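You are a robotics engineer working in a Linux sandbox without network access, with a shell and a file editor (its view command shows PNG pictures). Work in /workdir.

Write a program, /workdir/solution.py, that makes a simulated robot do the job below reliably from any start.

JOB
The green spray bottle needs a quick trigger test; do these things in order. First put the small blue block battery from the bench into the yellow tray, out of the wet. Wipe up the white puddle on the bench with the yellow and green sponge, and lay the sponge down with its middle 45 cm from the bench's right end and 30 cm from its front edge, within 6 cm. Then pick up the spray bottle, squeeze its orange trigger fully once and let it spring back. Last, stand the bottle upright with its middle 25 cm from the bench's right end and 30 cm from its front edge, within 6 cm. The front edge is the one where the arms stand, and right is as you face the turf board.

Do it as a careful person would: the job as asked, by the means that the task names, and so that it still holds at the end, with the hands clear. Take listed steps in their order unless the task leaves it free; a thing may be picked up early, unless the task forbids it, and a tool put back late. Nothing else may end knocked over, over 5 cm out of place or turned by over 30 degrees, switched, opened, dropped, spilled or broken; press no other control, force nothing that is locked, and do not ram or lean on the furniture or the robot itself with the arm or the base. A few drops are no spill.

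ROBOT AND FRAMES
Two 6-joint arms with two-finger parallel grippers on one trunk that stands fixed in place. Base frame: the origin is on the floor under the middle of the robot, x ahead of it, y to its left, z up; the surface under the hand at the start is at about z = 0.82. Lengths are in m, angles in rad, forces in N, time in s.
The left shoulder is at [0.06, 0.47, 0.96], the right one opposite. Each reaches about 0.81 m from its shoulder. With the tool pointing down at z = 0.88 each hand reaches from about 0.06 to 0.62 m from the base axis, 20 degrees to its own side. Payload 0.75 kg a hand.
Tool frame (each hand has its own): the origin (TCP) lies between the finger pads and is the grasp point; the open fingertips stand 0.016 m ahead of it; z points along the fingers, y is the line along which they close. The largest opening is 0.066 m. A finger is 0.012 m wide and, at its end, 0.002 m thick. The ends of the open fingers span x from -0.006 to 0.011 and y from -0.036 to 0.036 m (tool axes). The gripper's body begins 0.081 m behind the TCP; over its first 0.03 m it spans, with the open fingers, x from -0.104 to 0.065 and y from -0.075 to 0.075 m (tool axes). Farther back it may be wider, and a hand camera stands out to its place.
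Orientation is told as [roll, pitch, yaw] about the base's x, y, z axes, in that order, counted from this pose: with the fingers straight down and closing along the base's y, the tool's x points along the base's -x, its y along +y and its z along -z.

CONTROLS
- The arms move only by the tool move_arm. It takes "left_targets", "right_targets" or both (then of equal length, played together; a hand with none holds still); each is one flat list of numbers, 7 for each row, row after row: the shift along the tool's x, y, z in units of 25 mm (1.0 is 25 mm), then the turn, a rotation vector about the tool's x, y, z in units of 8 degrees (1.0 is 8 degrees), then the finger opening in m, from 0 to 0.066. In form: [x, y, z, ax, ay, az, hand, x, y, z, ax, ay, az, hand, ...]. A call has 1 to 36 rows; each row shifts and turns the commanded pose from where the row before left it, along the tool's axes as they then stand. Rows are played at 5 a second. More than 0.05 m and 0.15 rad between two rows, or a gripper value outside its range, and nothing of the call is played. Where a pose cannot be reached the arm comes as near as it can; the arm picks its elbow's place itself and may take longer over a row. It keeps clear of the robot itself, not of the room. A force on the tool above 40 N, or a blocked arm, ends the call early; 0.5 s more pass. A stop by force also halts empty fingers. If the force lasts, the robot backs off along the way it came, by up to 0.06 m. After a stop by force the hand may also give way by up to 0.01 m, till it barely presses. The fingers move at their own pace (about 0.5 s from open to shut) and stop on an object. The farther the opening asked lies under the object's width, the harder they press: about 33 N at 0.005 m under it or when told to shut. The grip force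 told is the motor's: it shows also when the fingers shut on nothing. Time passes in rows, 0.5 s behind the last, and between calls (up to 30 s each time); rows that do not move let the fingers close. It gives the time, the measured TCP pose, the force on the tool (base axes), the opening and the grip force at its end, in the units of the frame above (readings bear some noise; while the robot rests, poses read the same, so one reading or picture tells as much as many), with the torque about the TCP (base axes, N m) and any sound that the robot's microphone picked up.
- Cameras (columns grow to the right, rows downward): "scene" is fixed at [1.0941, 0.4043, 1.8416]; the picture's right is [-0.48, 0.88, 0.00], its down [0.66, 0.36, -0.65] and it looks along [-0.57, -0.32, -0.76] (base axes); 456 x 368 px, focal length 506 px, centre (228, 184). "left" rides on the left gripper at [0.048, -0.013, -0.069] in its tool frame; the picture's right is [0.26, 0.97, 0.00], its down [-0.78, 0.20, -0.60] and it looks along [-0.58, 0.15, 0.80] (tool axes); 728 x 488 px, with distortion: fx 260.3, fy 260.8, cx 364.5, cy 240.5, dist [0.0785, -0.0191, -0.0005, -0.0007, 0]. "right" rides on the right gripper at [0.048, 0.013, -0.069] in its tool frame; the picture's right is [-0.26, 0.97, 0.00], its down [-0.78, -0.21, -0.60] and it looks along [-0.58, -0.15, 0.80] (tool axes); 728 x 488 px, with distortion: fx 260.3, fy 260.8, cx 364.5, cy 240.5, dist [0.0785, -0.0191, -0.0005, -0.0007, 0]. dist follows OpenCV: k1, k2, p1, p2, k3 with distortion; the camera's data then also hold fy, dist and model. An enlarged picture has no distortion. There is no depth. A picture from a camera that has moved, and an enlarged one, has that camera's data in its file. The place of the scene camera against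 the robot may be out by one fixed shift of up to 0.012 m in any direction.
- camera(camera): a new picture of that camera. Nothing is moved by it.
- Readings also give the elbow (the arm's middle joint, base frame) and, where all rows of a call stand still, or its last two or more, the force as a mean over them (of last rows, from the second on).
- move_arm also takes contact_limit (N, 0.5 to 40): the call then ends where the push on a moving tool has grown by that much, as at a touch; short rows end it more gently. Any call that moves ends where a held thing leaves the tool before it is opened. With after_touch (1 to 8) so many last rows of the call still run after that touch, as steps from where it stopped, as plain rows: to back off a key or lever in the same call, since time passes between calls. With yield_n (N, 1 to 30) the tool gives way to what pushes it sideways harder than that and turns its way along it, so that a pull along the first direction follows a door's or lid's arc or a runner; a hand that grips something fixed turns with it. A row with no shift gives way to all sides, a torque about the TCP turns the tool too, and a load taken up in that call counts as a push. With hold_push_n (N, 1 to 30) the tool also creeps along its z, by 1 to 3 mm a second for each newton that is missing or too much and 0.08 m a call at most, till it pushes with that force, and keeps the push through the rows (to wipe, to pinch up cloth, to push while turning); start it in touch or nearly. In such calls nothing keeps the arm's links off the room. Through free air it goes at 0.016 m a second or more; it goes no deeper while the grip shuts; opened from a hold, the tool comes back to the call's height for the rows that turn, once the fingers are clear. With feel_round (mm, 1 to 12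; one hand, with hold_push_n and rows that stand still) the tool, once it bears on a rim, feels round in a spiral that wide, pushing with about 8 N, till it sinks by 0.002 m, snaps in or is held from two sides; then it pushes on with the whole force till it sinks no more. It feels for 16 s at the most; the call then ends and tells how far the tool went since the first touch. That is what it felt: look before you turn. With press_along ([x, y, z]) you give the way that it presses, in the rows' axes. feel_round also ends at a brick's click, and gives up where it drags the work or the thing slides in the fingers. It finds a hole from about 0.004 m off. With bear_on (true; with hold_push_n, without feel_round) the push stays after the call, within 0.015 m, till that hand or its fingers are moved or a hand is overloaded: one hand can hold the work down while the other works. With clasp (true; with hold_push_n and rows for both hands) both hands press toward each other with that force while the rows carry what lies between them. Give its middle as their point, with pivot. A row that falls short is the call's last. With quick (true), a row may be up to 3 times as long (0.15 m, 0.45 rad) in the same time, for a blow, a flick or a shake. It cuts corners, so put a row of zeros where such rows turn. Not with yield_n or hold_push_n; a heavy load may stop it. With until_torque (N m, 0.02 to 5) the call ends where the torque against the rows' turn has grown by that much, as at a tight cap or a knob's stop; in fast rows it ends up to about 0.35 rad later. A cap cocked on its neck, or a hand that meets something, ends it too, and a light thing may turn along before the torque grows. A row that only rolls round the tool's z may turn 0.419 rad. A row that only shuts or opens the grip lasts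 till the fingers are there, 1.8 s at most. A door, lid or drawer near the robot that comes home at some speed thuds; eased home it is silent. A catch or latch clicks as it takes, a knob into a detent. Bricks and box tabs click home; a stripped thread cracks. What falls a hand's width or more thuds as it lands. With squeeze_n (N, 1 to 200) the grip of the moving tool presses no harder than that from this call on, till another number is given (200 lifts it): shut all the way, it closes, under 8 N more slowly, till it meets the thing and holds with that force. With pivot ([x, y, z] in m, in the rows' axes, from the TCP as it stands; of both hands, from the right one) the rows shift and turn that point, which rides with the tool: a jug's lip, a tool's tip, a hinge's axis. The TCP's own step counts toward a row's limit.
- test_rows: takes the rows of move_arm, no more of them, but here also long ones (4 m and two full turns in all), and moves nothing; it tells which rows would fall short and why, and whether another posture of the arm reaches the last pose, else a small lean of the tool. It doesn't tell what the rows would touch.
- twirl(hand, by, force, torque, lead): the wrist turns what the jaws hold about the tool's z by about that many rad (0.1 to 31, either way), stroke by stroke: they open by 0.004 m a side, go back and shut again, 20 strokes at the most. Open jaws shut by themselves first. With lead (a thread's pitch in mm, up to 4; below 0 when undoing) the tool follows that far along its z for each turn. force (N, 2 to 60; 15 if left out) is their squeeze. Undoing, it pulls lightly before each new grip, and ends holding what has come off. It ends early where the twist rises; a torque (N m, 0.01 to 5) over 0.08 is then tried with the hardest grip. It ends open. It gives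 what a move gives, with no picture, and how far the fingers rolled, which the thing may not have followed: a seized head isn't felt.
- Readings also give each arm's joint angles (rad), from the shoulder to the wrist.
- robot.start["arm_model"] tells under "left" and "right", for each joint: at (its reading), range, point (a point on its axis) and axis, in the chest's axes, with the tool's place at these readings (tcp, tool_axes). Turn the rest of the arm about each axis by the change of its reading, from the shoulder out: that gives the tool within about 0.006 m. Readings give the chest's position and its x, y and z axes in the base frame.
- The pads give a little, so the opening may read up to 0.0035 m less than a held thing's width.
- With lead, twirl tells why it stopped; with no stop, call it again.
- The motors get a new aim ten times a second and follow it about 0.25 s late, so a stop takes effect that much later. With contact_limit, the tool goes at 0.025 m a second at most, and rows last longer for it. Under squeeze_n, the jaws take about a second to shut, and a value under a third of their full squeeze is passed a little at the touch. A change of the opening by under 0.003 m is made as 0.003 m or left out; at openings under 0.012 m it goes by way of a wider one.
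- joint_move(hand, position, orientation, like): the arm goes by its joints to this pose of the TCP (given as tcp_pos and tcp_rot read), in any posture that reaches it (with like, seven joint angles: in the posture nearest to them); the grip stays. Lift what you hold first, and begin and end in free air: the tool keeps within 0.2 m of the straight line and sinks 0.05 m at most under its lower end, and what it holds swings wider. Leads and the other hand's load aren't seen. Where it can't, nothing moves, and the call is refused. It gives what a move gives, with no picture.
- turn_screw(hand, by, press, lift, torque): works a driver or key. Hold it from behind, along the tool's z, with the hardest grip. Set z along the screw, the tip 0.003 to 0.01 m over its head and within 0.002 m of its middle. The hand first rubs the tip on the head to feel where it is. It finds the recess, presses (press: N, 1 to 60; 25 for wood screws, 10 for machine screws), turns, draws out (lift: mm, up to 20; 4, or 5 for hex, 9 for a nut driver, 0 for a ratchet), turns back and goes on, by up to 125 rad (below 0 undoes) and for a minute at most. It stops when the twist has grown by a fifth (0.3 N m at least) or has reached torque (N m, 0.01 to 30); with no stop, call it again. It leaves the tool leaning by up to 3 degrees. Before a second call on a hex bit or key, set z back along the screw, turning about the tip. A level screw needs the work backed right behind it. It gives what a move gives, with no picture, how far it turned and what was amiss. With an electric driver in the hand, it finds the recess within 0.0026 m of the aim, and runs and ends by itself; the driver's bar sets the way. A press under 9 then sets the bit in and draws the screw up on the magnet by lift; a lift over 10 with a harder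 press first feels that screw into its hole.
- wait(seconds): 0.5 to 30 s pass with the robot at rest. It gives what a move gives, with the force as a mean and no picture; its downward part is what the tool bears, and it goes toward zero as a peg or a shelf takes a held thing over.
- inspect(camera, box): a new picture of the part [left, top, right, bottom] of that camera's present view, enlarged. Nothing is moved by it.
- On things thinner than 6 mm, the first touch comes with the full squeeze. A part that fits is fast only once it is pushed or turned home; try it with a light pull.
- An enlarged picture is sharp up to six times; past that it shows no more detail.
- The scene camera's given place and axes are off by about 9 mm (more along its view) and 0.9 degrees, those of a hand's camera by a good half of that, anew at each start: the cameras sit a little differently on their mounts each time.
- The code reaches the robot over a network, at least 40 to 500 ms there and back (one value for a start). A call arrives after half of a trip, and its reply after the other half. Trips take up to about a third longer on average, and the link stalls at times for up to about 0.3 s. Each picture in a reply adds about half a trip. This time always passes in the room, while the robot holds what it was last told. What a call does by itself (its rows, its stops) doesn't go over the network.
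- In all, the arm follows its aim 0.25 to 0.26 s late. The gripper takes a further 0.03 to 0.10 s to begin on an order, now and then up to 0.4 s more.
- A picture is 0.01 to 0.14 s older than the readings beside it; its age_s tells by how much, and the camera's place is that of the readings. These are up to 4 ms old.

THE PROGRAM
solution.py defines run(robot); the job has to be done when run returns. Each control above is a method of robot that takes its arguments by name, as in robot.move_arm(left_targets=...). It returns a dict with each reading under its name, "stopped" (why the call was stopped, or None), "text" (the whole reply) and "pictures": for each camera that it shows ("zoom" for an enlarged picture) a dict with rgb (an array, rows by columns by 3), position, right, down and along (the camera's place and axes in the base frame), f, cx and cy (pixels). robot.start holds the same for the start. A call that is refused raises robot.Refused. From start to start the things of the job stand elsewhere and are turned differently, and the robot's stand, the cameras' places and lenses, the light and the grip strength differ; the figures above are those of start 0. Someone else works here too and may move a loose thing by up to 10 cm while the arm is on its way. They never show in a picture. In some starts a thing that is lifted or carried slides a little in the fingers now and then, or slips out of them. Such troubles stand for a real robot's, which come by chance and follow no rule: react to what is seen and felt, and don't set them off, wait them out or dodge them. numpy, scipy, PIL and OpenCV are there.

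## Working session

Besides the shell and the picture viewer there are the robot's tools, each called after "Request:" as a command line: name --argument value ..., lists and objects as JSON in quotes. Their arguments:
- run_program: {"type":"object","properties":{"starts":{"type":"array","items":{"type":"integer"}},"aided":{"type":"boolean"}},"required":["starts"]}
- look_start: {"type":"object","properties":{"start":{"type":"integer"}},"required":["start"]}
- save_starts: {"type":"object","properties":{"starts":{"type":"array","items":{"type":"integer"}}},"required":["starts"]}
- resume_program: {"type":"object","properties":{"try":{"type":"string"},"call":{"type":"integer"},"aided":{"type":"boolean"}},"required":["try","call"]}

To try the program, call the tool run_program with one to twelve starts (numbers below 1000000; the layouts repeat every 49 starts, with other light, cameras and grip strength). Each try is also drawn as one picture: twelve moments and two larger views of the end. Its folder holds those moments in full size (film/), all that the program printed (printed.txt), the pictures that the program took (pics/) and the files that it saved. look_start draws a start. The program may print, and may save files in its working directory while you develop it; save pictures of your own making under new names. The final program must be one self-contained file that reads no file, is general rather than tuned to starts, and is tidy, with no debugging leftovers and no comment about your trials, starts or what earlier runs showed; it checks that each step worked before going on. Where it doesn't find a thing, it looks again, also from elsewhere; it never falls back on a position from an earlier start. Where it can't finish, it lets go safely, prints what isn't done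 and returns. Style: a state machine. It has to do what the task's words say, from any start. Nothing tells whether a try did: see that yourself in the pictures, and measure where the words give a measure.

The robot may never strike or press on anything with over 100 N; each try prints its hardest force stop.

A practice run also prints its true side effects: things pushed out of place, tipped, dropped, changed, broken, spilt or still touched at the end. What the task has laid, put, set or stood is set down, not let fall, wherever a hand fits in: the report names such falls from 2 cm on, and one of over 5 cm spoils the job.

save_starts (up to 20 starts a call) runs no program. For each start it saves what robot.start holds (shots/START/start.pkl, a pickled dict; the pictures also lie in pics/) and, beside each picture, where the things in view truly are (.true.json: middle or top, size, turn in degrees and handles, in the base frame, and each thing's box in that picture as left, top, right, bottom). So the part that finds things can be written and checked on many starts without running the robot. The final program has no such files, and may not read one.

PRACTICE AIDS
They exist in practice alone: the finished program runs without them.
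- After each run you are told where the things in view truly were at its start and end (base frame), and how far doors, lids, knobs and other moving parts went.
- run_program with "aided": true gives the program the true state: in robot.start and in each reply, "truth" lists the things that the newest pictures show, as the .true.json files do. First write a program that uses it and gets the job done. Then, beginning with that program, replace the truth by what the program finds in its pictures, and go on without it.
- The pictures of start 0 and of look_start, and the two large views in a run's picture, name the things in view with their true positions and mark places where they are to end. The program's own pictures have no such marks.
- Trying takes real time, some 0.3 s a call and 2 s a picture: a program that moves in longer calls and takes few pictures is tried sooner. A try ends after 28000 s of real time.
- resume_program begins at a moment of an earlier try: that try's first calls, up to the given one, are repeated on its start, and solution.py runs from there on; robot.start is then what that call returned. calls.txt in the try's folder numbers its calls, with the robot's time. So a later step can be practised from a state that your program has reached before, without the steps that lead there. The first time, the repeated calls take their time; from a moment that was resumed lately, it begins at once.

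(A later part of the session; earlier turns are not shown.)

```bash
cd /workdir && cat src/60_job.py
```

```text
# ---------------------------------------------------------------- the job

STEPS = ('put the battery into the tray', 'wipe up the puddle', 'lay the sponge in its place',
         'squeeze the trigger', 'stand the bottle in its place')
STOW, WIPE, LAY, SQUEEZE, STAND = STEPS
# Points on the bench at which the hands look first, and those at which they look when something is missing.
LOOKOUTS = ((0.27, -0.3), (0.52, -0.14), (0.36, -0.04), (0.27, 0.16), (0.53, 0.22))
MORE_LOOKOUTS = ((0.48, -0.35), (0.3, -0.18), (0.6, 0.0), (0.45, 0.08), (0.4, 0.36))
GOAL_LIMIT = 0.047
# Metres a row; the tall bottle, which tips easily, goes slowly.
CARRY_PACE, BOTTLE_PACE = 0.018, 0.008
SPONGE_GRIP = 0.044
SHALLOW_HOLD = 0.202
WIPE_PRESS = 0.005
RELAY_COST = 100
MOST_VISITS = 10

Held = namedtuple('Held', 'hand name grip')


def chosen(choice, what):
    if choice is None:
        raise Setback(f'no way was found to {what}')
    return choice.result


class Job:
    """A state machine: each state is a method that does one step, checks it and returns the next state."""

    def __init__(self, robot):
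        self.robot, self.bench = robot, Bench()
        self.left, self.right = Hand(robot, 'left'), Hand(robot, 'right')
        self.left.twin, self.right.twin = self.right, self.left
        self.done = set()
        self.held = None
        self.battery_upset = self.battery_laid = False
        self.visits = Counter()

    def run(self):
        state = self.rise
        while state:
            self.visits[state] += 1
            if state != self.choose and self.visits[state] > MOST_VISITS:
                state = self.finish
            try:
                state = state()
            except (Setback, self.robot.Refused, LookupError, ValueError) as setback:
                print(f'{state.__name__}: {setback}')
                note('SETBACK', state.__name__, setback)
                state = None if state == self.finish else self.recover
        for step in STEPS:
            if step not in self.done:
                print('not done:', step)

    # ------------------------------------------------------------ moving and looking

    def holds(self, hand):
        return self.held is not None and self.held.hand is hand

    def go(self, hand, pose):
        """Takes a hand, with what it holds, round the obstacles to a pose."""
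        load, without, pace = (), [], 0.03
        if self.holds(hand):
            load, without = load_of(self.held.name, self.held.grip), [self.held.name]
            pace = BOTTLE_PACE if self.held.name in POSTURES else CARRY_PACE
        Planner(hand, self.bench.blocks(without) + hand.twin.blocks(), hand.width, load).go(pose, pace)

    def park(self, hand):
        """Takes an empty hand to its own side, high above the bench."""
        shoulder = hand.linkage.shoulder
        pose = Pose([0.27, 0.85 * shoulder[1], 1.12], tool_axes(-0.7 * shoulder[1], 0.2))
        bent_up = hand.linkage.solve(hand.read)[3] < 0
        if not bent_up and np.linalg.norm(hand.pose.p - pose.p) > 0.05:
            self.go(hand, pose)
        if bent_up or not hand.aim_known:
            hand.swing(pose)

    def withdraw(self, hand):
        """Opens a hand, draws it back from whatever it is at, and parks it."""
        if hand.opening < OPEN:
            hand.grip(OPEN)
        if 'sponge' in self.bench.things and np.linalg.norm(hand.pose.p - self.bench.things['sponge'].p) < 0.055:
            self.leave_sponge(hand)
        pose = hand.pose
        if abs(pose.R[2, 2]) < 0.35:
            hand.creep(pose.backed(0.05), 0.01)
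            hand.move(pose.backed(0.14))
        elif pose.p[2] < 1.06:
            ways = (pose.above(0.05), pose.raised(0.05), pose.backed(0.05))
            hand.creep(max(ways, key=lambda way: min(0.0, hand.linkage.slack(way))), 0.01)
        self.park(hand)

    def view(self, hand):
        """A hand's view without what it holds."""
        view = hand.look()
        if self.holds(hand):
            view.hide(KINDS[self.held.name].shape, (self.held.grip * hand.mount).inverse(), 8)
        return view

    def look_at(self, hand, point, far):
        self.go(hand, chosen(plan_lookout(self.bench, hand, point, far), 'look at the bench there'))
        return self.view(hand)

    def look_for_wet(self, hand):
        views = []
        for far in (0.36, 0.25, 0.47):
            views.append(self.look_at(hand, self.bench.wet.mean(axis=0), far))
            wet = self.bench.still_wet(views)
            if wet is not None:
                return wet
        raise Setback('the wiped place is not in sight')

    def locate(self, hand, name, view=None):
        """Measures a thing and the hand's error anew; tells whether the thing is about where it was taken to be."""
        view, known, kind = view or self.view(hand), self.bench.things[name], KINDS[name]
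        if name == 'battery':
            self.bench.hide_walls(view, known.p)
        guesses = [known] + search_bench(view, kind.shape, known.p, 0.03, known.yaw + np.radians([-12, 0, 12]))
        in_place = sight(view, name, guesses, 0.03)
        found = list(filter(None, [in_place] + sightings(view, name, 0.03)))
        if not found:
            raise Setback(f'the {name} is not in sight')
        # A partly hidden outline fits in several places, so the place known before is favoured.
        best = max(found, key=lambda sighting: sighting.score * (1.3 if sighting is in_place else 1.0))
        note('   locate options', [(s is in_place, round(float(s.score), 1), (1000 * (s.pose.p - known.p)[:2]).round().tolist()) for s in found])
        hand.error += best.correction
        view.tool = nudged(view.tool, best.correction)
        turned = wrap(best.pose.yaw - known.yaw, kind.period)
        self.bench.things[name] = Pose(best.pose.p, turn_z(known.yaw + turned))
        note('locate', name, best.pose.p[:2], 'moved', 1000*(best.pose.p - known.p)[:2], np.degrees(turned), 'score', best.score, 'err', 1000*hand.error[:3], np.degrees(hand.error[3:]))
        return np.linalg.norm(best.pose.p - known.p) < 0.025 and abs(turned) < 0.25

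    def approach(self, hand, name, stations):
        """Goes through poses given in a thing's frame and looks from each; tells whether the thing stayed put."""
        self.park(hand.twin)
        self.go(hand, self.bench.things[name] * stations[0])
        for station in stations[1:]:
            if not self.locate(hand, name):
                break
            hand.creep(self.bench.things[name] * station, 0.01)
        else:
            if self.locate(hand, name):
                return True
        hand.move(hand.pose.above(0.05), pace=0.015)
        return False

    def take(self, hand, name, opening, width):
        """Shuts the jaws on a thing and lifts it a little."""
        hand.grip(opening)
        if not hand.holding or abs(hand.width - width) > 0.009:
            raise Setback(f'the jaws missed the {name}')
        grip = self.bench.things[name].inverse() * hand.pose
        self.held = Held(hand, name, squared(grip) if name in ('sponge', 'bottle') else grip)
        hand.creep(hand.pose.raised(0.025), 0.008)
        del self.bench.things[name]
        self.check_grip()

    def check_grip(self):
        """Sees how the thing now sits in the fingers; the sponge, squashed out of shape, is only felt."""
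        hand, name, grip = self.held
        if not hand.holding:
            raise Setback(f'the {name} has left the fingers')
        if name == 'sponge':
            return
        view, kind, fits = hand.look(), KINDS[name], []
        for guess in (grip, grip.raised(0.016) if name == 'bottle' else squared(grip)):
            pose, share = fit_free(view, kind.shape, hand.pose * guess.inverse(), kind.handle, 0.015)
            fits.append((share, pose.inverse() * hand.pose))
        share, seen = max(fits, key=lambda fit: fit[0])
        shift = np.linalg.norm(seen.inverse()(kind.handle) - grip.inverse()(kind.handle))
        note('in hand', name, share, 1000*(seen.inverse()(kind.handle) - grip.inverse()(kind.handle)), np.degrees(turn_vector(grip.R.T @ seen.R)))
        if share > (0.5 if shift > 0.007 or seen.angle_to(grip) > 0.09 else 0.7):
            self.held = Held(hand, name, seen)
            if name == 'bottle' and grip(FINGERTIP)[2] < SHALLOW_HOLD <= seen(FINGERTIP)[2]:
                raise Setback('the bottle has slid down in the fingers')

    def set_down(self, place, opening=OPEN):
        """Carries what is held to a place on the bench, sets it down there, lets go and sees where it is."""
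        hand, name, _ = self.held
        self.go(hand, (place * self.held.grip).raised(0.025))
        self.check_grip()
        hand.touch_down(place * self.held.grip)
        self.bench.things[name] = place
        self.let_go(NECK_OPENING if name in FALLEN else opening)
        self.locate(hand, name)

    def let_go(self, opening):
        """Opens the jaws and draws the hand off the thing, so that the camera sees it."""
        hand, name, _ = self.held
        hand.grip(opening)
        self.held = None
        if name == 'sponge':
            self.leave_sponge(hand)
        elif name == 'battery':
            hand.creep(hand.pose.raised(0.045), 0.012)
        hand.creep(hand.pose.backed(0.065), 0.012)

    def leave_sponge(self, hand):
        """Lifts the open jaws off the sponge. If they are askew it sticks: they shut over it to feel for that."""
        pose = start = hand.pose
        for roll in np.radians([4, -4, 8, -8, 0]):
            hand.creep(pose.raised(0.034))
            hand.grip(SPONGE_GRIP)
            stuck = hand.holding
            note('leave sponge', stuck, hand.width)
            if stuck:
                pose = Pose(start.p, turn(roll * heading(start.azimuth)) @ start.R)
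                hand.creep(pose, floor=np.inf)
            hand.grip(OPEN)
            if not stuck:
                return
        raise Setback('the sponge sticks between the fingers')

    # ------------------------------------------------------------ states

    def rise(self):
        """Takes both hands straight up, over everything that stands on the bench."""
        for hand in (self.left, self.right):
            hand.creep(hand.pose.raised(max(0.0, 1.11 - hand.pose.p[2])), 0.012)
        return self.survey

    def survey(self):
        """Looks the bench over with both hands, and again from elsewhere for what has not been found."""
        bench, KINDS['battery'] = self.bench, FLAT_BATTERY
        found = {name: [] for name in KINDS if name != 'battery' or not (STOW in self.done or self.battery_upset)}
        views = {self.right: [], self.left: []}
        for points in (lambda: LOOKOUTS, lambda: self.hints(bench.missing(found)), lambda: MORE_LOOKOUTS):
            for point in sorted(points(), key=lambda point: point[1]):
                hand = self.left if point[1] > 0.03 else self.right
                self.park(hand.twin)
                lookout = plan_lookout(bench, hand, point, 0.36)
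                if lookout:
                    self.go(hand, lookout.result)
                    views[hand].append(hand.look())
                    for name in found:
                        found[name] += sightings(views[hand][-1], name, 0.06)
            errors, things = adjust(views, credible(found), 0.06)
            for hand, error in errors.items():
                hand.error += error
            bench.update(things, views[self.right] + views[self.left])
            note('survey', {k: np.round([*p.p[:2], np.degrees(p.yaw)], 3).tolist() for k, p in things.items()}, [round(float(strength(agreeing(g, KINDS[k].period))), 1) for k, g in found.items()], bench.front, bench.right, bench.wet is not None and (len(bench.wet), bench.wet.mean(0)[:2].round(3).tolist()), [h.error[2:3].round(4).tolist() + np.degrees(h.error[3:]).round(1).tolist() + [h.mount_found] for h in views])
            if self.battery_laid and 'battery' in found and 'tray' in things and bench.battery_in_tray(bench.views):
                self.done.add(STOW)
                del found['battery']
                things.pop('battery', None)
            if not bench.missing(found) and bench.wet is not None:
                return self.pick_fallen if bench.posture in FALLEN else self.review
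        if bench.missing(found) == {'battery'} and bench.wet is not None:
            return self.seek_battery
        raise Setback('not everything has been found')

    def hints(self, names):
        """Where the scene camera sees the things that the hands have not found."""
        view = View(self.robot.camera(camera='scene')['pictures']['scene'])
        return [sighting.pose.p for name in names for sighting in sightings(view, name, 0.01)[:1]]

    def review(self):
        """Goes by the survey as to what lies in its place; with nothing left to do, the job is at its end."""
        for before, step, name in ((WIPE, LAY, 'sponge'), (SQUEEZE, STAND, 'bottle')):
            self.done.discard(step)
            if before in self.done and self.bench.off_goal(name) < GOAL_LIMIT:
                self.done.add(step)
        return self.finish if self.done == set(STEPS) else self.choose

    def choose(self):
        """Picks the next step from what is done and what is in hand."""
        name = self.held and self.held.name
        if name == 'battery':
            return self.stow_battery if self.holds(self.left) else self.hand_on
        if name == 'sponge':
            return self.lay_sponge if WIPE in self.done else self.wipe
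        if name == 'bottle':
            if LAY not in self.done:
                return self.put_bottle_aside
            return self.stand_bottle if SQUEEZE in self.done else self.squeeze_trigger
        if STOW not in self.done and 'battery' not in self.bench.things:
            return self.seek_battery
        for step, state in ((STOW, self.pick_battery), (LAY, self.pick_sponge), (STAND, self.pick_bottle)):
            if step not in self.done:
                return state
        return self.survey

    def seek_battery(self):
        """Looks closely at a battery that has fallen, and so may lie askew, on another thing or in the tray."""
        bench = self.bench
        for spot in bench.blue_spots():
            hand, views = self.left if spot[1] > 0.03 else self.right, []
            self.park(hand.twin)
            for angle in np.radians([90, -90, 180]) + hand.linkage.bearing(spot):
                with suppress(Setback):
                    views.append(self.look_at(hand, spot + 0.05 * heading(angle), 0.19))
                    bench.hide_walls(views[-1], spot)
            middle = fit_tumbled(views, spot)
            if middle:
                KINDS['battery'], bench.things['battery'] = askew_battery(middle)
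                return self.choose
        if bench.battery_in_tray(bench.views):
            return self.leave_battery
        raise Setback('the battery has not been found')

    def leave_battery(self):
        """The battery stays as it lies in the tray: it was laid there, or it fell there and cannot be taken up."""
        if not self.battery_laid:
            print('the battery fell into the tray and could not be set down anew')
        self.bench.things.pop('battery', None)
        self.done.add(STOW)
        return self.choose

    def pick_battery(self):
        bench, left, right = self.bench, self.left, self.right
        if bench.tray_room is None:
            self.park(right)
            view = self.look_at(left, bench.things['tray'].p, 0.22)
            self.locate(left, 'tray', view)
            bench.map_tray([view])
        hand, choice = left, plan_battery(bench, left, lambda grip: plan_tray(bench, left, grip))
        if bench.in_tray(bench.things['battery']):
            if choice is None or self.battery_laid or self.visits[self.pick_battery] >= MOST_VISITS:
                return self.leave_battery
        elif choice is None or choice.cost > RELAY_COST:
            relay = plan_battery(bench, right, lambda grip: plan_relay(bench, right, left, 'battery', grip))
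            if relay and (choice is None or relay.cost + RELAY_COST < choice.cost):
                hand, choice = right, relay
        if choice is None:
            return self.make_room
        grip, width = choice.result, battery_width(choice.result)
        note('battery plan', hand.side, choice.cost, azl(grip))
        hand.opening = battery_opening(bench, width)
        if not self.approach(hand, 'battery', battery_stations(grip)):
            return self.pick_battery
        hand.settle(bench.things['battery'] * grip, 0.002)
        self.battery_laid = False
        self.take(hand, 'battery', 0.0, width)
        flat = flat_grip(self.held.grip)
        if flat and KINDS['battery'] is not FLAT_BATTERY:
            KINDS['battery'], self.held = FLAT_BATTERY, Held(hand, 'battery', flat)
            note('laid flat', flat.p, azl(flat))
        return self.choose

    def hand_on(self):
        """Lays what is held where the left hand can reach it well."""
        hand, name, grip = self.held
        self.set_down(chosen(plan_relay(self.bench, hand, self.left, name, grip), f'hand the {name} on'))
        return self.choose if KINDS[name] is FLAT_BATTERY else self.survey

    def stow_battery(self):
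        bench, hand = self.bench, self.left
        choice = plan_tray(bench, hand, self.held.grip)
        if choice is None:
            return self.hand_on
        note('tray plan', choice.cost, choice.result.p, azl(choice.result))
        battery = choice.result * self.held.grip.inverse()
        far, near, over = tray_stations(choice.result)
        if not self.approach(hand, 'tray', [far]):
            return self.stow_battery
        hand.creep(bench.things['tray'] * near, 0.01)
        with suppress(Setback):
            if not self.locate(hand, 'tray'):
                return self.stow_battery
        hand.creep(bench.things['tray'] * over, 0.01)
        self.check_grip()
        hand.touch_down(bench.things['tray'] * battery * self.held.grip)
        self.battery_laid = True
        self.let_go(hand.width + 0.01)
        hand.opening = OPEN
        view = self.look_at(hand, bench.things['tray'].p, 0.22)
        self.locate(hand, 'tray', view)
        if not bench.battery_in_tray([view]):
            raise Setback('the battery is not in the tray')
        self.done.add(STOW)
        return self.choose

    def pick_sponge(self):
        bench, hand = self.bench, self.left

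        def later(grip):
            lay = plan_goal(bench, hand, 'sponge', grip)
            return lay if WIPE in self.done else lay and both(lay, plan_strokes(bench, hand, grip))

        choice = plan_sponge(bench, hand, later)
        if choice is None:
            return self.make_room
        entry = choice.result
        note('sponge plan', choice.cost, azl(entry[-1]))
        hand.opening = OPEN
        if not self.approach(hand, 'sponge', entry[:3]):
            return self.pick_sponge
        sponge = bench.things['sponge']
        hand.settle(sponge * entry[3])
        hand.settle(sponge * entry[4], 0.002)
        hand.creep(sponge * entry[5])
        pushed = sponge.shifted(sponge.R[:, 1] * entry[6].p[1])
        seen, share = fit_free(hand.look(), SPONGE, pushed, KINDS['sponge'].handle, 0.01)
        note('sponge entry', share, 1000*pushed.inverse()(seen.p), np.degrees(turn_vector(pushed.R.T @ seen.R)))
        if share < 0.45 or abs(seen.R[2, 1]) > np.radians(3.5):
            raise Setback('a finger has come down on the sponge')
        hand.settle(sponge * entry[6], 0.003)
        bench.things['sponge'] = pushed
        self.take(hand, 'sponge', SPONGE_GRIP, SPONGE_GRIP + 0.002)
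        return self.choose

    def wipe(self):
        bench, hand = self.bench, self.held.hand
        choice = plan_strokes(bench, hand, self.held.grip)
        strokes = chosen(choice, 'wipe the puddle')
        note('wipe plan', choice.cost, np.degrees(strokes[0].yaw), [p.p[:2].round(3).tolist() for p in strokes])
        self.go(hand, (strokes[0] * self.held.grip).raised(0.025))
        self.check_grip()
        grip = self.held.grip
        hand.touch_down(strokes[0] * grip)
        level = min(0.003, hand.pose.p[2] - (strokes[0] * grip).p[2])
        note('pressed', hand.pose.p[2] - (strokes[0] * grip).p[2])
        poses = [(stroke * grip).raised(level) for stroke in strokes]
        for start, end in zip(poses, poses[1:]):
            hand.rub(start, end, WIPE_PRESS)
        hand.creep(hand.pose.raised(0.025), 0.008)
        self.check_grip()
        self.go(hand, (chosen(plan_goal(bench, hand, 'sponge', grip), 'lay the sponge down') * grip).raised(0.025))
        bench.things['sponge'] = hand.pose * grip.inverse()
        wet = self.look_for_wet(hand.twin)
        del bench.things['sponge']
        self.park(hand.twin)
        note('still wet', len(wet))
        if not len(wet):
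            bench.dry = True
            self.done.add(WIPE)
            return self.choose
        before, bench.wet = bench.wet, wet
        if len(wet) > 0.8 * len(before):
            raise Setback('the sponge does not take the puddle up')
        return self.choose

    def lay_sponge(self):
        hand, name, grip = self.held
        self.set_down(chosen(plan_goal(self.bench, hand, name, grip), 'lay the sponge down'))
        if self.bench.off_goal(name) < GOAL_LIMIT:
            self.done.add(LAY)
        return self.choose

    def make_room(self):
        """With no way to a thing, the bottle is put aside; if it stands there already, the arms may stretch farther."""
        bench = self.bench
        if bench.posture == 'bottle' and np.linalg.norm(bench.things['bottle'].p[:2] - bench.aside) > 0.065:
            return self.pick_bottle
        for hand in (self.left, self.right):
            hand.linkage.most_stretch = min(0.99, hand.linkage.most_stretch + 0.01)
        return self.survey

    def pick_bottle(self):
        """Takes the bottle by its head: for the test, to stand it, or to put it aside."""
        bench, hand = self.bench, self.right

        def later(grip):
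            stand = plan_goal(bench, hand, 'bottle', grip)
            return stand if SQUEEZE in self.done else stand and both(stand, plan_squeeze(bench, hand, self.left, grip))

        choice = (LAY in self.done and plan_bottle(bench, hand, later)
                  or plan_bottle(bench, hand, lambda grip: plan_aside(bench, hand, 'bottle', grip), range(-24, 25, 8)))
        grip = chosen(choice, 'take the bottle')
        note('bottle plan', choice.cost, azl(grip))
        hand.opening = OPEN
        if not self.approach(hand, 'bottle', [grip.backed(0.07), grip.backed(0.04)]):
            return self.pick_bottle
        hand.settle(bench.things['bottle'] * grip, 0.002)
        self.take(hand, 'bottle', 0.0, 0.027)
        return self.choose

    def put_bottle_aside(self):
        hand, name, grip = self.held
        self.set_down(chosen(plan_aside(self.bench, hand, name, grip), 'put the bottle aside'))
        return self.pick_fallen if name in FALLEN else self.choose

    def squeeze_trigger(self):
        """The right hand holds the bottle up, and the left pinches its trigger against its neck."""
        holder, pincher = self.right, self.left
        choice = plan_squeeze(self.bench, holder, pincher, self.held.grip)
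        if choice is None:
            return self.put_bottle_aside
        self.park(pincher)
        self.go(holder, choice.result.raised(0.025 - SQUEEZE_LIFT) * self.held.grip)
        self.check_grip()
        holder.creep(choice.result * self.held.grip, 0.01)
        bottle = holder.pose * self.held.grip.inverse()
        pincher.opening = OPEN
        pincher.swing((bottle * PINCH).backed(0.14))
        for back, radius in ((0.14, 0.05), (0.08, 0.015), (0.048, 0.01), (0.028, 0.01)):
            pincher.creep((bottle * PINCH_ENTRY).backed(back), 0.01)
            seen, share = fit_free(pincher.look(), BOTTLE, bottle, (0.0, 0.0, 0.17), radius)
            note('pinch look', share, 1000*(seen([0, 0, .17]) - bottle([0, 0, .17])), np.degrees(turn_vector(seen.R @ bottle.R.T)))
            if share < 0.5 or pincher.linkage.slack(seen * PINCH) < -0.005:
                raise Setback('the bottle is not seen where it is held')
            bottle = seen
        pincher.settle((bottle * PINCH_ENTRY).backed(0.028))
        pincher.creep(bottle * PINCH_ENTRY, 0.006)
        pincher.settle(bottle * PINCH, 0.003)
        clicks = pincher.clicks
        with suppress(Setback):
            pincher.grip(0.0)
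        if pincher.clicks == clicks and not 0.04 < pincher.width < 0.0475:
            raise Setback('the trigger has not gone home')
        self.done.add(SQUEEZE)
        self.withdraw(pincher)
        return self.choose

    def stand_bottle(self):
        self.check_grip()
        hand, name, grip = self.held
        hand.creep(hand.pose.raised(BENCH_Z + 0.025 - (hand.pose * grip.inverse()).p[2]), 0.01)
        choice = plan_goal(self.bench, hand, name, grip)
        if choice is None:
            return self.put_bottle_aside
        self.set_down(choice.result)
        if self.bench.off_goal(name) < GOAL_LIMIT:
            self.done.add(STAND)
        return self.choose

    def pick_fallen(self):
        """Takes the fallen bottle by its neck: to raise it, or to lay it where there is room for that."""
        bench, name = self.bench, self.bench.posture
        for hand, then in ((self.right, plan_raising), (self.left, plan_raising), (self.right, plan_aside)):
            choice = plan_neck(bench, hand, name, partial(then, bench, hand, name))
            if choice:
                break
        else:
            return self.make_room
        grip = choice.result
        note('neck plan', hand.side, then.__name__, choice.cost, azl(grip))
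        hand.opening = NECK_OPENING
        if not self.approach(hand, name, battery_stations(grip)):
            return self.pick_fallen
        lowest = (bench.things[name] * grip).raised(-TIP_CLEARANCE)
        with suppress(Setback):
            hand.touch_down(lowest, 0.012)
        hand.creep(hand.pose.raised(0.001), floor=np.inf)
        self.take(hand, name, 0.0, 0.027)
        return self.raise_bottle

    def raise_bottle(self):
        hand, name, grip = self.held
        choice = plan_raising(self.bench, hand, name, grip)
        if choice is None:
            return self.put_bottle_aside
        for pose in choice.result:
            hand.move(pose * self.held.grip, pace=BOTTLE_PACE)
            self.check_grip()
        bottle = choice.result[-1] * FALLEN[name]
        self.held = Held(hand, 'bottle', FALLEN[name].inverse() * self.held.grip)
        self.set_down(Pose.on_bench(*bottle.p[:2], bottle.yaw), NECK_OPENING)
        return self.survey

    def recover(self):
        """Frees the hands after a setback, so that the bench can be looked over anew."""
        self.battery_upset = 'battery' in (*self.bench.things, self.held and self.held.name)
        if self.held and not self.held.hand.holding:
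            self.held = None
        for hand in (self.left, self.right):
            hand.mishaps.append(hand.pose)
            if not self.holds(hand):
                self.withdraw(hand)
        return self.put_by if self.held else self.survey

    def put_by(self):
        """Sets down close by what is held; a bottle that has slid till it stands on the bench is just let go."""
        hand, name, grip = self.held
        thing = hand.pose * grip.inverse()
        if name == 'bottle' and thing.p[2] < BENCH_Z + 0.008 and thing.R[2, 2] > 0.99:
            self.bench.things[name] = Pose.on_bench(*thing.p[:2], thing.yaw)
            self.let_go(OPEN)
        else:
            choice = plan_placing(self.bench, hand, name, grip, spots_near(thing.p, 0.15, 0.03),
                                  lambda yaw: 100 * abs(wrap(yaw - thing.yaw)))
            self.set_down(chosen(choice, f'put the {name} by'))
        return self.survey

    def finish(self):
        """Sets down whatever is still held and takes both hands clear."""
        if self.held and self.held.hand.holding:
            hand, name, grip = self.held
            hand.touch_down(resting(name, hand.pose * grip.inverse(), BENCH_Z) * grip)
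        self.held = None
        for hand in (self.left, self.right):
            self.withdraw(hand)


def run(robot):
    Job(robot).run()
```

```bash
cd /workdir && cat src/57_grasps.py
```

```text
# ---------------------------------------------------------------- grasps
# A grip is the tool's pose in the frame of the thing that it holds.

def battery_grips(azimuths):
    """(cost, grip) of the ways to pinch the battery with the fingertips just below its middle."""
    level = KINDS['battery'].handle[2] - FLAT_BATTERY.handle[2]
    for azimuth, swerve, lean, height in product(azimuths, range(-24, 25, 8), range(0, 60, 5), (0.004, 0.008)):
        axes = tool_axes(np.radians(azimuth + swerve), np.radians(lean))
        place = -axes @ [0.0025, 0.0, 0.011]
        place[2] = level + height - (axes @ FINGERTIP)[2]
        skew = np.degrees(battery_sides(axes)[1])
        cost = 0.6 * skew + 0.04 * skew ** 2 + 0.2 * abs(lean - 15) + 0.8 * max(0, lean - 25)
        if skew < 32:
            yield cost + 8000 * (height - 0.004), Pose(place, axes)


def battery_stations(grip):
    """The way in to a grip, with the battery in the camera's sight."""
    return [grip.raised(0.025).backed(0.07), grip.above(0.03)]


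def battery_edges():
    """The battery's length, width and thickness as vectors."""
    corners = KINDS['battery'].shape[0][1]
    return corners[[4, 2, 1]] - corners[0]


def battery_sides(axes):
    """How far apart those sides of the battery are that face the jaws, and by what angle the jaws are off them."""
    edges = battery_edges()
    lengths = np.linalg.norm(edges, axis=1)
    cosines = np.abs(edges @ axes[:, 1]) / lengths
    return lengths[np.argmax(cosines)], np.arccos(min(1.0, cosines.max()))


def battery_width(grip):
    """How far the jaws stay apart in a grip."""
    length, skew = battery_sides(grip.R)
    return length / np.cos(skew) + 0.008 * skew


def flat_grip(grip):
    """A grip on the askew battery as the grip on one that lies flat, or None if the hand cannot lay it flat."""
    edges = battery_edges()
    x, y, z = edges / np.linalg.norm(edges, axis=1, keepdims=True)
    side = -np.sign(z @ grip.R[:, 2])
    cell = Pose(KINDS['battery'].handle, np.column_stack([x, side * y, side * z]))
    flat = (cell.inverse() * grip).shifted(FLAT_BATTERY.handle)
    return flat if abs(flat.R[2, 1]) < 0.3 and -0.35 < np.arctan2(-flat.R[2, 0], -flat.R[2, 2]) < 0.9 else None


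def sponge_entry(azimuth, lean, side):
    """The tool's poses on the way round the sponge, which is as wide as the open jaws.

    Rolled a little, the hand sets one finger against the sponge's side and then swings the other down.
    """
    axes = tool_axes(azimuth, lean)
    across = side * axes[:, 1]

    def entry(roll, out, height):
        rolled = turn(cross(across, UP) * np.radians(roll)) @ axes
        tip = height * UP - across * (OPEN / 2 + out)
        return Pose(tip - rolled @ (FINGERTIP - [0, side * OPEN / 2, 0]), rolled)

    ways_in = ((0.06, 0.06), (0.046, 0.02), (0.038, 0.0), (0.027, 0.0))
    return [entry(8, 0.004, height).backed(back) for height, back in ways_in] + [
        entry(8, -0.003, 0.027), entry(7, -0.005, 0.015), entry(0, -0.005, 0.01)]


def bottle_grips(skews):
    """(cost, grip) of the ways to hold the bottle by the sides of its head, clear of the trigger."""
    for azimuth, skew, lean in product((0, 180), skews, range(-30, 50, 10)):
        grip = Pose([0.0, 0.0, 0.199], tool_axes(np.radians(azimuth + skew), np.radians(lean))).backed(0.008)
        yield 0.1 * azimuth + 3 * abs(skew) + 0.3 * abs(lean - 30 * np.cos(np.radians(azimuth))), grip


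NECK_OPENING = 0.046
TIP_CLEARANCE = 0.003


def neck_grips():
    """(cost, grip) of the ways to pinch the fallen bottle's neck with the fingertips just above the bench."""
    for azimuth, lean, roll in product((0, np.pi), range(-50, 40, 10), range(-20, 21, 10)):
        axes = turn([np.radians(roll), 0.0, 0.0]) @ turn([0.0, np.radians(lean), 0.0]) @ tool_axes(azimuth, 0.0)
        grip = Pose(FALLEN_NECK, axes)
        back = (grip(finger_points(NECK_OPENING))[:, 2].min() - TIP_CLEARANCE) / axes[2, 2]
        if back < 0.0125:
            yield 0.3 * abs(lean) + 2 * max(0, abs(lean) - 30) + abs(roll), grip.backed(back)


# The other hand comes in from the side: one finger before the trigger's tip, one behind the neck.
# It enters a little low, since the collar is nearly as wide as the open jaws allow.
PINCH = Pose([0.016, 0.0, 0.1605], tool_axes(-np.pi / 2, np.pi / 2)).backed(0.004)
PINCH_ENTRY = PINCH.raised(-0.005)
SQUEEZE_LIFT = 0.06


def squared(grip):
    """A grip after the jaws have turned the thing till its sides lie flat on them."""
    across = grip.R[:, 1]
    nearest = np.argmax(np.abs(across))
    return Pose(grip.p, turn(cross(across, np.sign(across[nearest]) * np.eye(3)[nearest])) @ grip.R)


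def load_of(name, grip):
    """Points of a held thing in the tool's frame."""
    return grip.inverse()(points_of(KINDS[name].shape))


def resting(name, pose, level):
    """A pose raised or lowered till the thing's lowest corner is at a level."""
    return pose.raised(level - min(pose(corners)[:, 2].min() for _, corners in KINDS[name].shape))


def strain(hand, pose):
    """The cost of a wrist that is turned away from the line of the arm, and of a pose like one that has failed."""
    repeats = sum(np.linalg.norm(pose.p - other.p) < 0.15 and np.trace(pose.R.T @ other.R) > 2.95
                  for other in hand.mishaps)
    return 4 * wrap(pose.azimuth - hand.linkage.bearing(pose.p)) ** 2 + 20 * repeats


def crowding(bench, pose, opening):
    """The cost of fingertips that come down on the fittings in the tray."""
    if not bench.in_tray(pose):
        return 0.0
    tips = (bench.things['tray'].inverse() * pose)(finger_points(opening))
    return 8000 * max(0.0, 0.005 - bench.room_in_tray(tips[np.argsort(tips[:, 2])[:16]]).min())


def spots_near(point, reach, step):
    """(cost, x, y) of the spots round a point; each millimetre off it costs one."""
    offsets = np.arange(-reach, reach + step / 2, step)
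    return [(1000 * np.hypot(x, y), point[0] + x, point[1] + y)
            for x, y in product(offsets, offsets) if np.hypot(x, y) < reach + 0.001]


def battery_opening(bench, width):
    """How far the jaws open to go round the battery; in the tray there is little room."""
    return min(OPEN, width + (0.014 if bench.in_tray(bench.things['battery']) else 0.024))


def plan_battery(bench, hand, then):
    """The grip for picking the battery up that also serves the step which then(grip) plans, or None."""
    battery, choices = bench.things['battery'], []
    margin = 0.001 if bench.in_tray(battery) else 0.004
    for extra, azimuths in ((0, (0, 180)), (25, (90, -90))):
        opening = battery_opening(bench, battery_sides(tool_axes(np.radians(azimuths[0]), 0.0))[0])
        options = [(extra + cost + strain(hand, battery * grip) + crowding(bench, battery * grip, opening),
                    [battery * grip, battery * grip.raised(0.03), battery * battery_stations(grip)[0]], grip)
                   for cost, grip in battery_grips(azimuths)]
        choices.append(Planner(hand, bench.blocks(['battery']), opening).best(options, margin, then=then))
    return cheapest(choices)


def tray_stations(pose):
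    """The way in to a pose in the tray; from the first two poses the camera sees the tray past the battery."""
    return [pose.backed(0.13), pose.above(0.085), pose.raised(0.045)]


def plan_tray(bench, hand, grip):
    """The tool's pose, in the tray's frame, at which the battery lies among the fittings and the jaws can open."""
    tray, width, options = bench.things['tray'], battery_width(grip), []
    tips = grip(finger_points(width + 0.01))
    footprint = np.vstack([lattice((-0.024, 0.024), (-0.013, 0.013), (0, 0), 0.007), tips[tips[:, 2] < 0.022]])
    spots = level_grid((-0.036, 0.037), (-0.027, 0.028), 0.003, 0.0).reshape(-1, 3)
    lean = np.arccos(-grip.R[2, 2])
    for yaw in np.radians(np.arange(0, 360, 15)):
        room = bench.room_in_tray(spots[:, None] + footprint @ turn_z(yaw).T)
        costs = (5000 * np.maximum(0.007 - room.min(axis=1), 0) + 300 * np.mean(room < 0.002, axis=1)
                 + 200 * np.linalg.norm(spots, axis=1))
        for k, tilt in product(np.argsort(costs)[:40:4], np.radians([0, 10, 20, 30])):
            if tilt < lean + 0.1:
                battery = Pose(spots[k], turn_z(yaw) @ turn(tilt * grip.R[:, 1]))
                pose = resting('battery', battery.shifted(-battery.R @ KINDS['battery'].handle), TRAY_FLOOR) * grip
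                options.append((costs[k] + 40 * tilt + 80 * tilt ** 2 + strain(hand, tray * pose),
                                [tray * station for station in [pose] + tray_stations(pose)], pose))
    planner = Planner(hand, bench.blocks(['battery']), width + 0.01, load_of('battery', grip))
    return planner.best(options, 0.007, 0.018)


def plan_placing(bench, hand, name, grip, spots, turn_cost=lambda yaw: 0.0):
    """The pose in which a held thing is best set down at one of the spots, or None; it is kept out of the wet."""
    options, sink = [], min(0.0, resting(name, WORLD, 0.003).p[2])
    for (cost, x, y), yaw in product(spots, np.radians(np.arange(-180, 180, 15))):
        thing = Pose.on_bench(x, y, yaw).raised(sink)
        tool = thing * grip
        if x > bench.front + 0.06 and y > bench.right + 0.06:
            poses = [tool, tool.raised(0.04), tool.raised(0.02).backed(0.06)]
            options.append((cost + strain(hand, tool) + turn_cost(yaw), poses, thing))
    blocks = bench.blocks([name]) + blocks_of(TRAY, bench.things['tray'])
    if not bench.dry:
        blocks.append(block(WORLD, bench.wet.min(axis=0), bench.wet.max(axis=0)))
    return Planner(hand, blocks, OPEN, load_of(name, grip)).best(options)


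def plan_goal(bench, hand, name, grip):
    return plan_placing(bench, hand, name, grip, spots_near(bench.goal(name), 0.03, 0.015))


def plan_strokes(bench, hand, grip):
    """The sponge's poses along strokes that come in from dry bench and pass over all that is wet, or None."""
    options = []
    for yaw, margin in product(np.radians(np.arange(-180, 180, 10)), (0.02, 0.012, 0.005, -0.002)):
        frame = Pose(bench.wet.mean(axis=0), turn_z(yaw))
        wet = frame.inverse()(bench.wet)[:, :2]
        hull = cv2.convexHull(wet.astype(np.float32))[:, 0]
        inset = np.array([0.045, 0.03]) - margin
        angles = np.radians(np.arange(0, 360, 45))
        loop = []
        for way in np.column_stack([np.cos(angles), np.sin(angles)]):
            corner = inset * np.sign(np.round(way, 3)) * (0.85 if abs(way[0] * way[1]) > 0.1 else 1.0)
            loop.append(way * max(0.004, (hull @ way).max() - corner @ way))
        for first in range(0, 8, 2):
            lead_in = loop[first] + 0.055 * loop[first] / np.linalg.norm(loop[first])
            path = [lead_in] + list(np.roll(loop, 4 - first, axis=0)) + [loop[first - 4], loop[first]]
            poses = [frame * Pose([*point, 0.0], np.eye(3)) for point in path]
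            overhang = max(0.0, bench.front + 0.045 - poses[0].p[0])
            cost = 1500 * (0.02 - margin) + 1000 * overhang + 5 * (first % 4 == 0) + strain(hand, frame * grip)
            options.append((cost, [pose * grip for pose in poses[:9] + [poses[0].raised(0.05)]], poses))
    return Planner(hand, bench.blocks(['sponge']), 0.046, load_of('sponge', grip)).best(options, 0.004, 0.025)


def plan_sponge(bench, hand, then):
    """The entry for picking the sponge up that also serves the steps which then(grip) plans, or None."""
    sponge, options = bench.things['sponge'], []
    for azimuth, lean, side in product((0, np.pi), np.radians(np.arange(15, 45, 5)), (1, -1)):
        entry = sponge_entry(azimuth, lean, side)
        poses = [sponge * pose for pose in entry]
        options.append((60 * abs(lean - np.radians(28)) + strain(hand, poses[0]), poses, entry))
    return Planner(hand, bench.blocks(['sponge']), OPEN).best(options, 0.006, then=lambda entry: then(entry[-1]))


def plan_squeeze(bench, holder, pincher, grip):
    """The pose in which the lifted bottle is held out to the other hand, its nozzle toward the turf, or None."""
    options = []
    reach = Planner(pincher, bench.blocks(['bottle']), OPEN)
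    for (cost, x, y), yaw in product(spots_near((0.37, -0.12), 0.06, 0.03), np.radians([20, 10, 30, 0])):
        bottle = Pose.on_bench(x, y, yaw).raised(SQUEEZE_LIFT)
        if min(reach.room((bottle * PINCH).backed(back)) for back in (0.0, 0.14)) > 0.025:
            cost = 0.2 * cost + 30 * abs(yaw - np.radians(20)) + 1000 * max(0.0, bench.front + 0.09 - x)
            options.append((cost, [bottle * grip, bottle.raised(0.025 - SQUEEZE_LIFT) * grip], bottle))
    return Planner(holder, bench.blocks(['bottle']), 0.024, load_of('bottle', grip)).best(options)


def plan_bottle(bench, hand, then, skews=(0,)):
    """The grip for picking the bottle up that also serves the steps which then(grip) plans, or None."""
    options = []
    for cost, grip in bottle_grips(skews):
        tool = bench.things['bottle'] * grip
        options.append((cost + strain(hand, tool), [tool, tool.raised(0.03), tool.backed(0.07)], grip))
    return Planner(hand, bench.blocks(['bottle']), OPEN).best(options, then=then)


def plan_aside(bench, hand, name, grip):
    """Where the bottle is out of the way, turned so that it can be taken from behind."""
    ahead = hand.linkage.bearing(bench.aside)
    spots = [(0.3 * cost, x, y) for cost, x, y in spots_near(bench.aside, 0.05, 0.025)]
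    return plan_placing(bench, hand, name, grip, spots, lambda yaw: 25 * abs(wrap(yaw - ahead)))


def plan_neck(bench, hand, name, then):
    """The grip on the fallen bottle that also serves the step which then(grip) plans, or None."""
    bottle = bench.things[name]
    options = [(cost + strain(hand, bottle * grip),
                [bottle * grip, bottle * grip.raised(0.03), bottle * battery_stations(grip)[0]], grip)
               for cost, grip in neck_grips()]
    return Planner(hand, bench.blocks([name]), NECK_OPENING).best(options, 0.003, then=then)


def plan_raising(bench, hand, name, grip):
    """The poses through which the fallen bottle turns upright with its foot just over the bench, or None."""
    start, options = bench.things.get(name) or hand.pose * grip.inverse(), []
    for (cost, x, y), swing in product(spots_near(start.p, 0.12, 0.06), np.radians([0, 45, -45, 90, -90])):
        if x > bench.front + 0.09 and y > bench.right + 0.09:
            path = [resting(name, Pose(start.p + share * np.array([x - start.p[0], y - start.p[1], 0.0]),
                                       turn_z(start.yaw + share * swing) @ turn([0.0, -share * FALL, 0.0])),
                            BENCH_Z + 0.02) for share in np.linspace(0, 1, 6)]
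            poses = [pose * grip for pose in path]
            if hand.linkage.smooth(poses):
                options.append((0.2 * cost + 15 * abs(swing),
                                poses[:1:-1] + [poses[-1].raised(-0.02), poses[-1].backed(0.07)], path[1:]))
    return Planner(hand, bench.blocks([name]), NECK_OPENING, load_of(name, grip)).best(options)


def plan_relay(bench, giver, taker, name, grip):
    """Where one hand can lay a thing so that it lies nearer to the other, with room round it."""
    points = level_grid((bench.front + 0.1, bench.front + 0.33), (-0.09, 0.16), 0.03).reshape(-1, 3)
    far = np.linalg.norm((points - taker.linkage.shoulder)[:, :2], axis=1) - 0.6
    cramped = 0.06 - distance(points, bench.blocks([name]))
    spots = zip(500 * np.maximum(far, 0) + 1000 * np.maximum(cramped, 0), *points.T[:2])
    facing = taker.linkage.bearing((0.45, 0.0))
    return plan_placing(bench, giver, name, grip, spots, lambda yaw: 15 * abs(wrap(yaw - facing, np.pi)))


def plan_lookout(bench, hand, point, far):
    """A pose from which a hand's camera sees a point on the bench clear of the fingers and the bottle, or None."""
    point, options = np.array([point[0], point[1], BENCH_Z]), []
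    for lean, swerve, scale in product((0, 12, 24, 36), (0, 25, -25, 50, -50), (1.0, 0.9, 1.15, 0.75, 1.3)):
        axes = tool_axes(hand.linkage.bearing(point) + np.radians(swerve), np.radians(lean))
        camera = point - scale * far * axes @ [-0.24, 0.0, 0.97]
        pose = Pose(camera - axes @ hand.mount.p, axes)
        cost = 0.5 * lean + 0.1 * abs(swerve) + 60 * abs(scale - 1)
        if 'bottle' in bench.things:
            passes = distance(np.linspace(camera, point, 15), blocks_of(BOTTLE, bench.things['bottle'])).min()
            cost += 1000 * max(0.0, 0.045 - passes)
        options.append((cost, [pose], pose))
    return Planner(hand, bench.blocks() + hand.twin.blocks(), OPEN).best(options, 0.025, 0.04)
```

```bash
cd /workdir && cat src/55_bench.py src/50_plan.py; cat pm.py; ls runs | tail -30
```

```text
# ---------------------------------------------------------------- the bench

# Where the middles have to end: so far from the bench's front edge and so far from its right end.
GOALS = {'sponge': (0.30, 0.45), 'bottle': (0.30, 0.25)}
TRAY_FLOOR = 0.003
TRAY_WALLS = [('yellow', box(x, y, (0.0, 0.04)) * [side, side, 1]) for side in (1, -1)
              for x, y in (((0.072, 0.075), (-0.06, 0.06)), ((-0.075, 0.075), (0.057, 0.06)))]
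TRAY_GRID = level_grid((-0.074, 0.075), (-0.06, 0.061), 0.002, 0.011)


class Bench:
    """What has been seen of the bench: its edges, the things on it, the puddle and the room in the tray."""

    def __init__(self):
        self.things, self.views = {}, []
        self.front = self.right = self.wet = self.tray_room = None
        self.dry = False

    def goal(self, name):
        return np.array([self.front, self.right]) + GOALS[name]

    @property
    def aside(self):
        """The spot at which the bottle is out of the way."""
        return np.array([self.front + 0.17, self.right + 0.11])

    @property
    def posture(self):
        """The name under which the bottle has been found, or None."""
        return next((name for name in self.things if name in POSTURES), None)

    def missing(self, names):
        return set(names) - set(self.things) - (POSTURES if self.posture else set())

    def off_goal(self, name):
        return float(np.linalg.norm(self.things[name].p[:2] - self.goal(name)))

    def blocks(self, without=()):
        """The obstacles; beyond the strip where the job's things lie, the bench counts as crowded."""
        found = [block(WORLD, (0.74, -1, 0), (1.5, 1, 2))]
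        if self.front is None or 'tray' not in self.things:
            found.append(block(WORLD, (0.15, -1, 0), (1.5, 1, BENCH_Z + 0.17)))
        else:
            back = max(self.front + 0.4, self.things.get('battery', WORLD).p[0] + 0.055,
                       *(self.things.get(name, WORLD)(FALLEN_NECK)[0] + 0.035 for name in FALLEN))
            left = self.things['tray'].p[1]
            found = [block(WORLD, (self.front + 0.55, -1, 0), (1.5, 1, 2)),
                     block(WORLD, (back, -1, 0), (1.5, 1, BENCH_Z + 0.135)),
                     block(WORLD, (self.front, left + 0.24, 0), (1.5, 1, BENCH_Z + 0.17))]
        if not POSTURES & {*self.things, *without}:
            found.append(block(WORLD, (0.15, -0.6, 0), (1.5, 0.08, BENCH_Z + 0.228)))
        for name, pose in self.things.items():
            if name not in without:
                found += blocks_of(TRAY_WALLS if name == 'tray' else KINDS[name].shape, pose)
        return found

    def update(self, things, views):
        """Takes over what a survey has found, and seeks the edges and the puddle as long as they are unknown."""
        if 'tray' in things and 'tray' in self.things:
            turned = things['tray'].yaw - self.things['tray'].yaw
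            things['tray'] = things['tray'].moved([0, 0, wrap(turned, np.pi) - turned])
        self.things, self.views = things, views
        if self.front is None:
            grid = level_grid((0.08, 0.45), (-0.3, 0.4), 0.004)
            self.front = wood_begins(*colour_at(views, 'wood', grid, things), grid[:, 0, 0])
        if self.front is not None and self.right is None:
            grid = level_grid((self.front + 0.02, self.front + 0.35), (-0.7, -0.15), 0.004).swapaxes(0, 1)
            self.right = wood_begins(*colour_at(views, 'wood', grid, things), grid[:, 0, 1])
        if self.right is not None and self.wet is None and self.posture:
            grid = level_grid((self.front + 0.01, self.front + 0.38), (self.right + 0.02, self.right + 0.8), 0.003)
            white, weight = colour_at(views, 'white', grid, things)
            for patch in patches((white > 0.5) & (weight > 0.1), 170)[:1]:
                self.wet = grid[patch]

    def still_wet(self, views):
        """The white points on and close round the puddle's place, or None if the views do not show that place."""
        grid = level_grid(*zip(self.wet.min(axis=0)[:2] - 0.03, self.wet.max(axis=0)[:2] + 0.03), 0.003)
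        off = KDTree(self.wet).query(grid)[0]
        white, weight = colour_at(views, 'white', grid, self.things)
        if np.mean(weight[off < 0.005] > 0.1) < 0.9:
            return None
        return grid[sum(patches((white > 0.5) & (weight > 0.1) & (off < 0.025), 6), np.zeros(off.shape, bool))]

    def map_tray(self, views):
        """Notes for each point of the tray's floor how far off the nearest fitting lies."""
        yellow, weight = colour_at(views, 'yellow', self.things['tray'](TRAY_GRID), {})
        taken = (yellow < 0.5) | (weight < 0.05)
        self.tray_room = 0.002 * cv2.distanceTransform((~taken).astype(np.uint8), cv2.DIST_L2, 5)

    def room_in_tray(self, points):
        """The room at points that are given in the tray's frame."""
        cells = (points[..., 1::-1] - TRAY_GRID[0, 0, 1::-1]) / 0.002
        return sample(self.tray_room, cells)

    def blue_spots(self):
        """Where the survey shows something blue on the job's part of the bench, the likeliest place first."""
        grid = level_grid((self.front, self.front + 0.46), (self.right, self.right + 0.95), 0.004, BENCH_Z + 0.02)
        blue = colour_at(self.views, 'blue', grid, {})[0].astype(np.float32)
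        return [grid[patch].mean(axis=0) for patch in patches(cv2.GaussianBlur(blue, (0, 0), 2) > 0.08, 10)[:2]]

    def in_tray(self, pose):
        return bool(np.all(np.abs(self.things['tray'].inverse()(pose.p)[:2]) < [0.066, 0.051]))

    def hide_walls(self, view, spot):
        """Masks those walls of the tray that stand between the camera and a spot."""
        tray = self.things['tray']
        for wall in TRAY_WALLS:
            outward = wall[1].mean(axis=0) * [1, 1, 0]
            if np.prod((tray.inverse()([view.camera.p, spot]) - outward) @ outward) < 0:
                view.hide([wall], view.camera.inverse() * tray, 3)

    def battery_in_tray(self, views):
        points = self.things['tray'](TRAY_GRID[2:-2, 2:-2]) + 0.009 * UP
        blue, white = (colour_at(views, colour, points, {})[0] for colour in ('blue', 'white'))
        return any((blue[patch] > 0.5).sum() > 15 for patch in patches(blue + white > 0.5, 100))


# ---------------------------------------------------------------- planning

def block(pose, low, high):
    """An obstacle: a box between two corners in a pose's frame."""
    low, high = np.array(low, float), np.array(high, float)
    return pose((low + high) / 2), pose.R, (high - low) / 2


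def blocks_of(shape, pose):
    return [block(pose, corners.min(axis=0), corners.max(axis=0)) for _, corners in shape]


def points_of(shape):
    return np.vstack([lattice(*zip(corners.min(axis=0), corners.max(axis=0)), 0.035) for _, corners in shape])


def distance(points, blocks):
    """From each point to the nearest block; below zero inside one."""
    middles, axes, halves = (np.array(column) for column in zip(*blocks))
    outside = np.abs((points - middles[:, None]) @ axes) - halves[:, None]
    return (np.linalg.norm(np.maximum(outside, 0), axis=2) + np.minimum(outside.max(axis=2), 0)).min(axis=0)


Choice = namedtuple('Choice', 'cost result')


def cheapest(choices):
    return min(filter(None, choices), key=lambda choice: choice.cost, default=None)


def both(first, second):
    """The cost of two steps together, if both are possible."""
    return first and second and Choice(first.cost + second.cost, first.result)


class Planner:
    """Finds poses and ways at which one arm, with what it holds, is within reach and clear of the blocks."""

    def __init__(self, hand, blocks, opening, load=()):
        self.hand, self.blocks = hand, blocks
        self.points = np.vstack([GRIPPER_BODY, finger_points(opening), np.reshape(load, (-1, 3))])

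    def room(self, pose):
        """The least clearance at a pose; too little reach counts as too little clearance."""
        linkage, read = self.hand.linkage, self.hand.as_read(pose)
        reach = 3 * linkage.slack(read) + 0.012
        if reach < -0.03:
            return reach
        elbow, wrist = linkage.solve(read)[:2]
        arm = np.vstack([np.linspace(pose([0, 0, -0.13]), pose([0, 0, -linkage.hand]), 3),
                         np.linspace(wrist, elbow, 7)])
        points = pose(self.points)
        gaps = distance(np.vstack([arm, points]), self.blocks)
        return min(reach, gaps[:len(arm)].min() - 0.052, gaps[len(arm):].min(),
                   points[:len(GRIPPER_BODY), 2].min() - BENCH_Z)

    def best(self, options, margin=0.012, ample=0.03, then=None):
        """Of the options (cost, poses, result), the cheapest Choice at whose poses there is room, or None.

        Each millimetre short of ample room adds one to the cost, and a stretched arm adds to it. With then,
        which plans the step that follows from a result, that step has to be possible too, and its cost is added.
        Half of the margin is a reserve for after the grasp, when the grip may prove other than planned.
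        """
        choices = []
        if self.hand.holding:
            margin /= 2
        for cost, poses, result in sorted(options, key=lambda option: option[0]):
            if not then and any(choice.cost <= cost for choice in choices):
                break
            room = ample
            for pose in poses:
                room = min(room, self.room(pose)) if room >= margin else room
            if room >= margin:
                stretch = max(0.9, *map(self.hand.linkage.stretch, poses))
                choices.append(Choice(cost + 1000 * (ample - room) + 15000 * (stretch - 0.9) ** 2, result))
        if then:
            firsts, choices = sorted(choices, key=lambda choice: choice.cost), []
            for first in firsts:
                if len(choices) > 9 or any(choice.cost <= first.cost for choice in choices):
                    break
                later = then(first.result)
                choices += [Choice(first.cost + later.cost, first.result)] if later else []
        return cheapest(choices)

    def spare(self, path, ends, enough):
        """By how much a path has more room than it needs; near its ends it may have as little as they do."""
        least = np.inf
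        for start, end in zip(path, path[1:]):
            way, angle = self.hand.linkage.between(start, end)
            count = int(max(np.linalg.norm(end.p - start.p) / 0.02, angle / 0.12)) + 1
            for share in np.arange(1, count + 1) / count:
                pose = way(share)
                need = min(0.028, *(room - 0.002 + 0.2 * np.linalg.norm(pose.p - at.p) for at, room in ends))
                least = min(least, self.room(pose) - need)
                if least < enough:
                    return least
        return least

    def route(self, goal):
        """The poses of a short way from where the hand is to the goal."""
        start = self.hand.pose
        paths = [[]]
        for height in (0.03, 0.06, 0.1, 0.15, 0.22):
            level = max(start.p[2], goal.p[2]) + height - 0.03
            firsts = (start.raised(height), start.above(height), start.raised(level - start.p[2]))
            lasts = (goal.raised(height), goal.above(height), goal.raised(level - goal.p[2]))
            paths += [[pose] for pose in firsts + lasts] + [list(pair) for pair in zip(firsts, lasts)]
        way, random = self.hand.linkage.between(start, goal)[0], np.random.default_rng(0)
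        for _ in range(150):
            via = way(random.uniform()).shifted(random.uniform([-0.2, -0.2, 0.0], [0.1, 0.2, 0.2]) * random.uniform())
            paths += [[via], [start.above(0.06), via, goal.above(0.06)]]
        paths = [[start] + path + [goal] for path in paths]
        paths.sort(key=lambda path: np.linalg.norm(np.diff([pose.p for pose in path], axis=0), axis=1).sum())
        ends = [(pose, self.room(pose)) for pose in (start, goal)]
        best, most = None, -0.016
        for path in paths:
            spare = self.spare(path, ends, most)
            if spare > most:
                best, most = path[1:], spare
            if most >= 0:
                break
        if best is None:
            raise Setback(f'the {self.hand.side} arm has no free way')
        return best

    def go(self, goal, pace=0.03):
        self.hand.move(*self.route(goal), pace=pace)
import sys,glob,cv2
from mont import *
run=sys.argv[1]; a,b=map(int,sys.argv[2].split('-')); k=float(sys.argv[3]) if len(sys.argv)>3 else .5; cols=int(sys.argv[4]) if len(sys.argv)>4 else 4
F=[f for f in sorted(glob.glob(f'runs/{run}/pics/*.png')) if a<=int(f.split('/')[-1][:3])<=b]
P=[cv2.imread(f)[...,::-1] for f in F]
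mont([cv2.resize(im,None,fx=k*488/im.shape[0],fy=k*488/im.shape[0],interpolation=cv2.INTER_AREA) for im in P],cols,'v/z.png',[f.split('/')[-1][:-4] for f in F])
034_start7
035_start213
036_start213
037_start213
038_start213
039_start213
040_start224
040_start225
040_start226
040_start227
040_start228
040_start229
040_start230
040_start231
040_start232
040_start233
040_start234
040_start235
041_start236
041_start237
041_start238
041_start239
041_start240
041_start241
041_start242
041_start243
041_start244
041_start245
041_start246
041_start248
```

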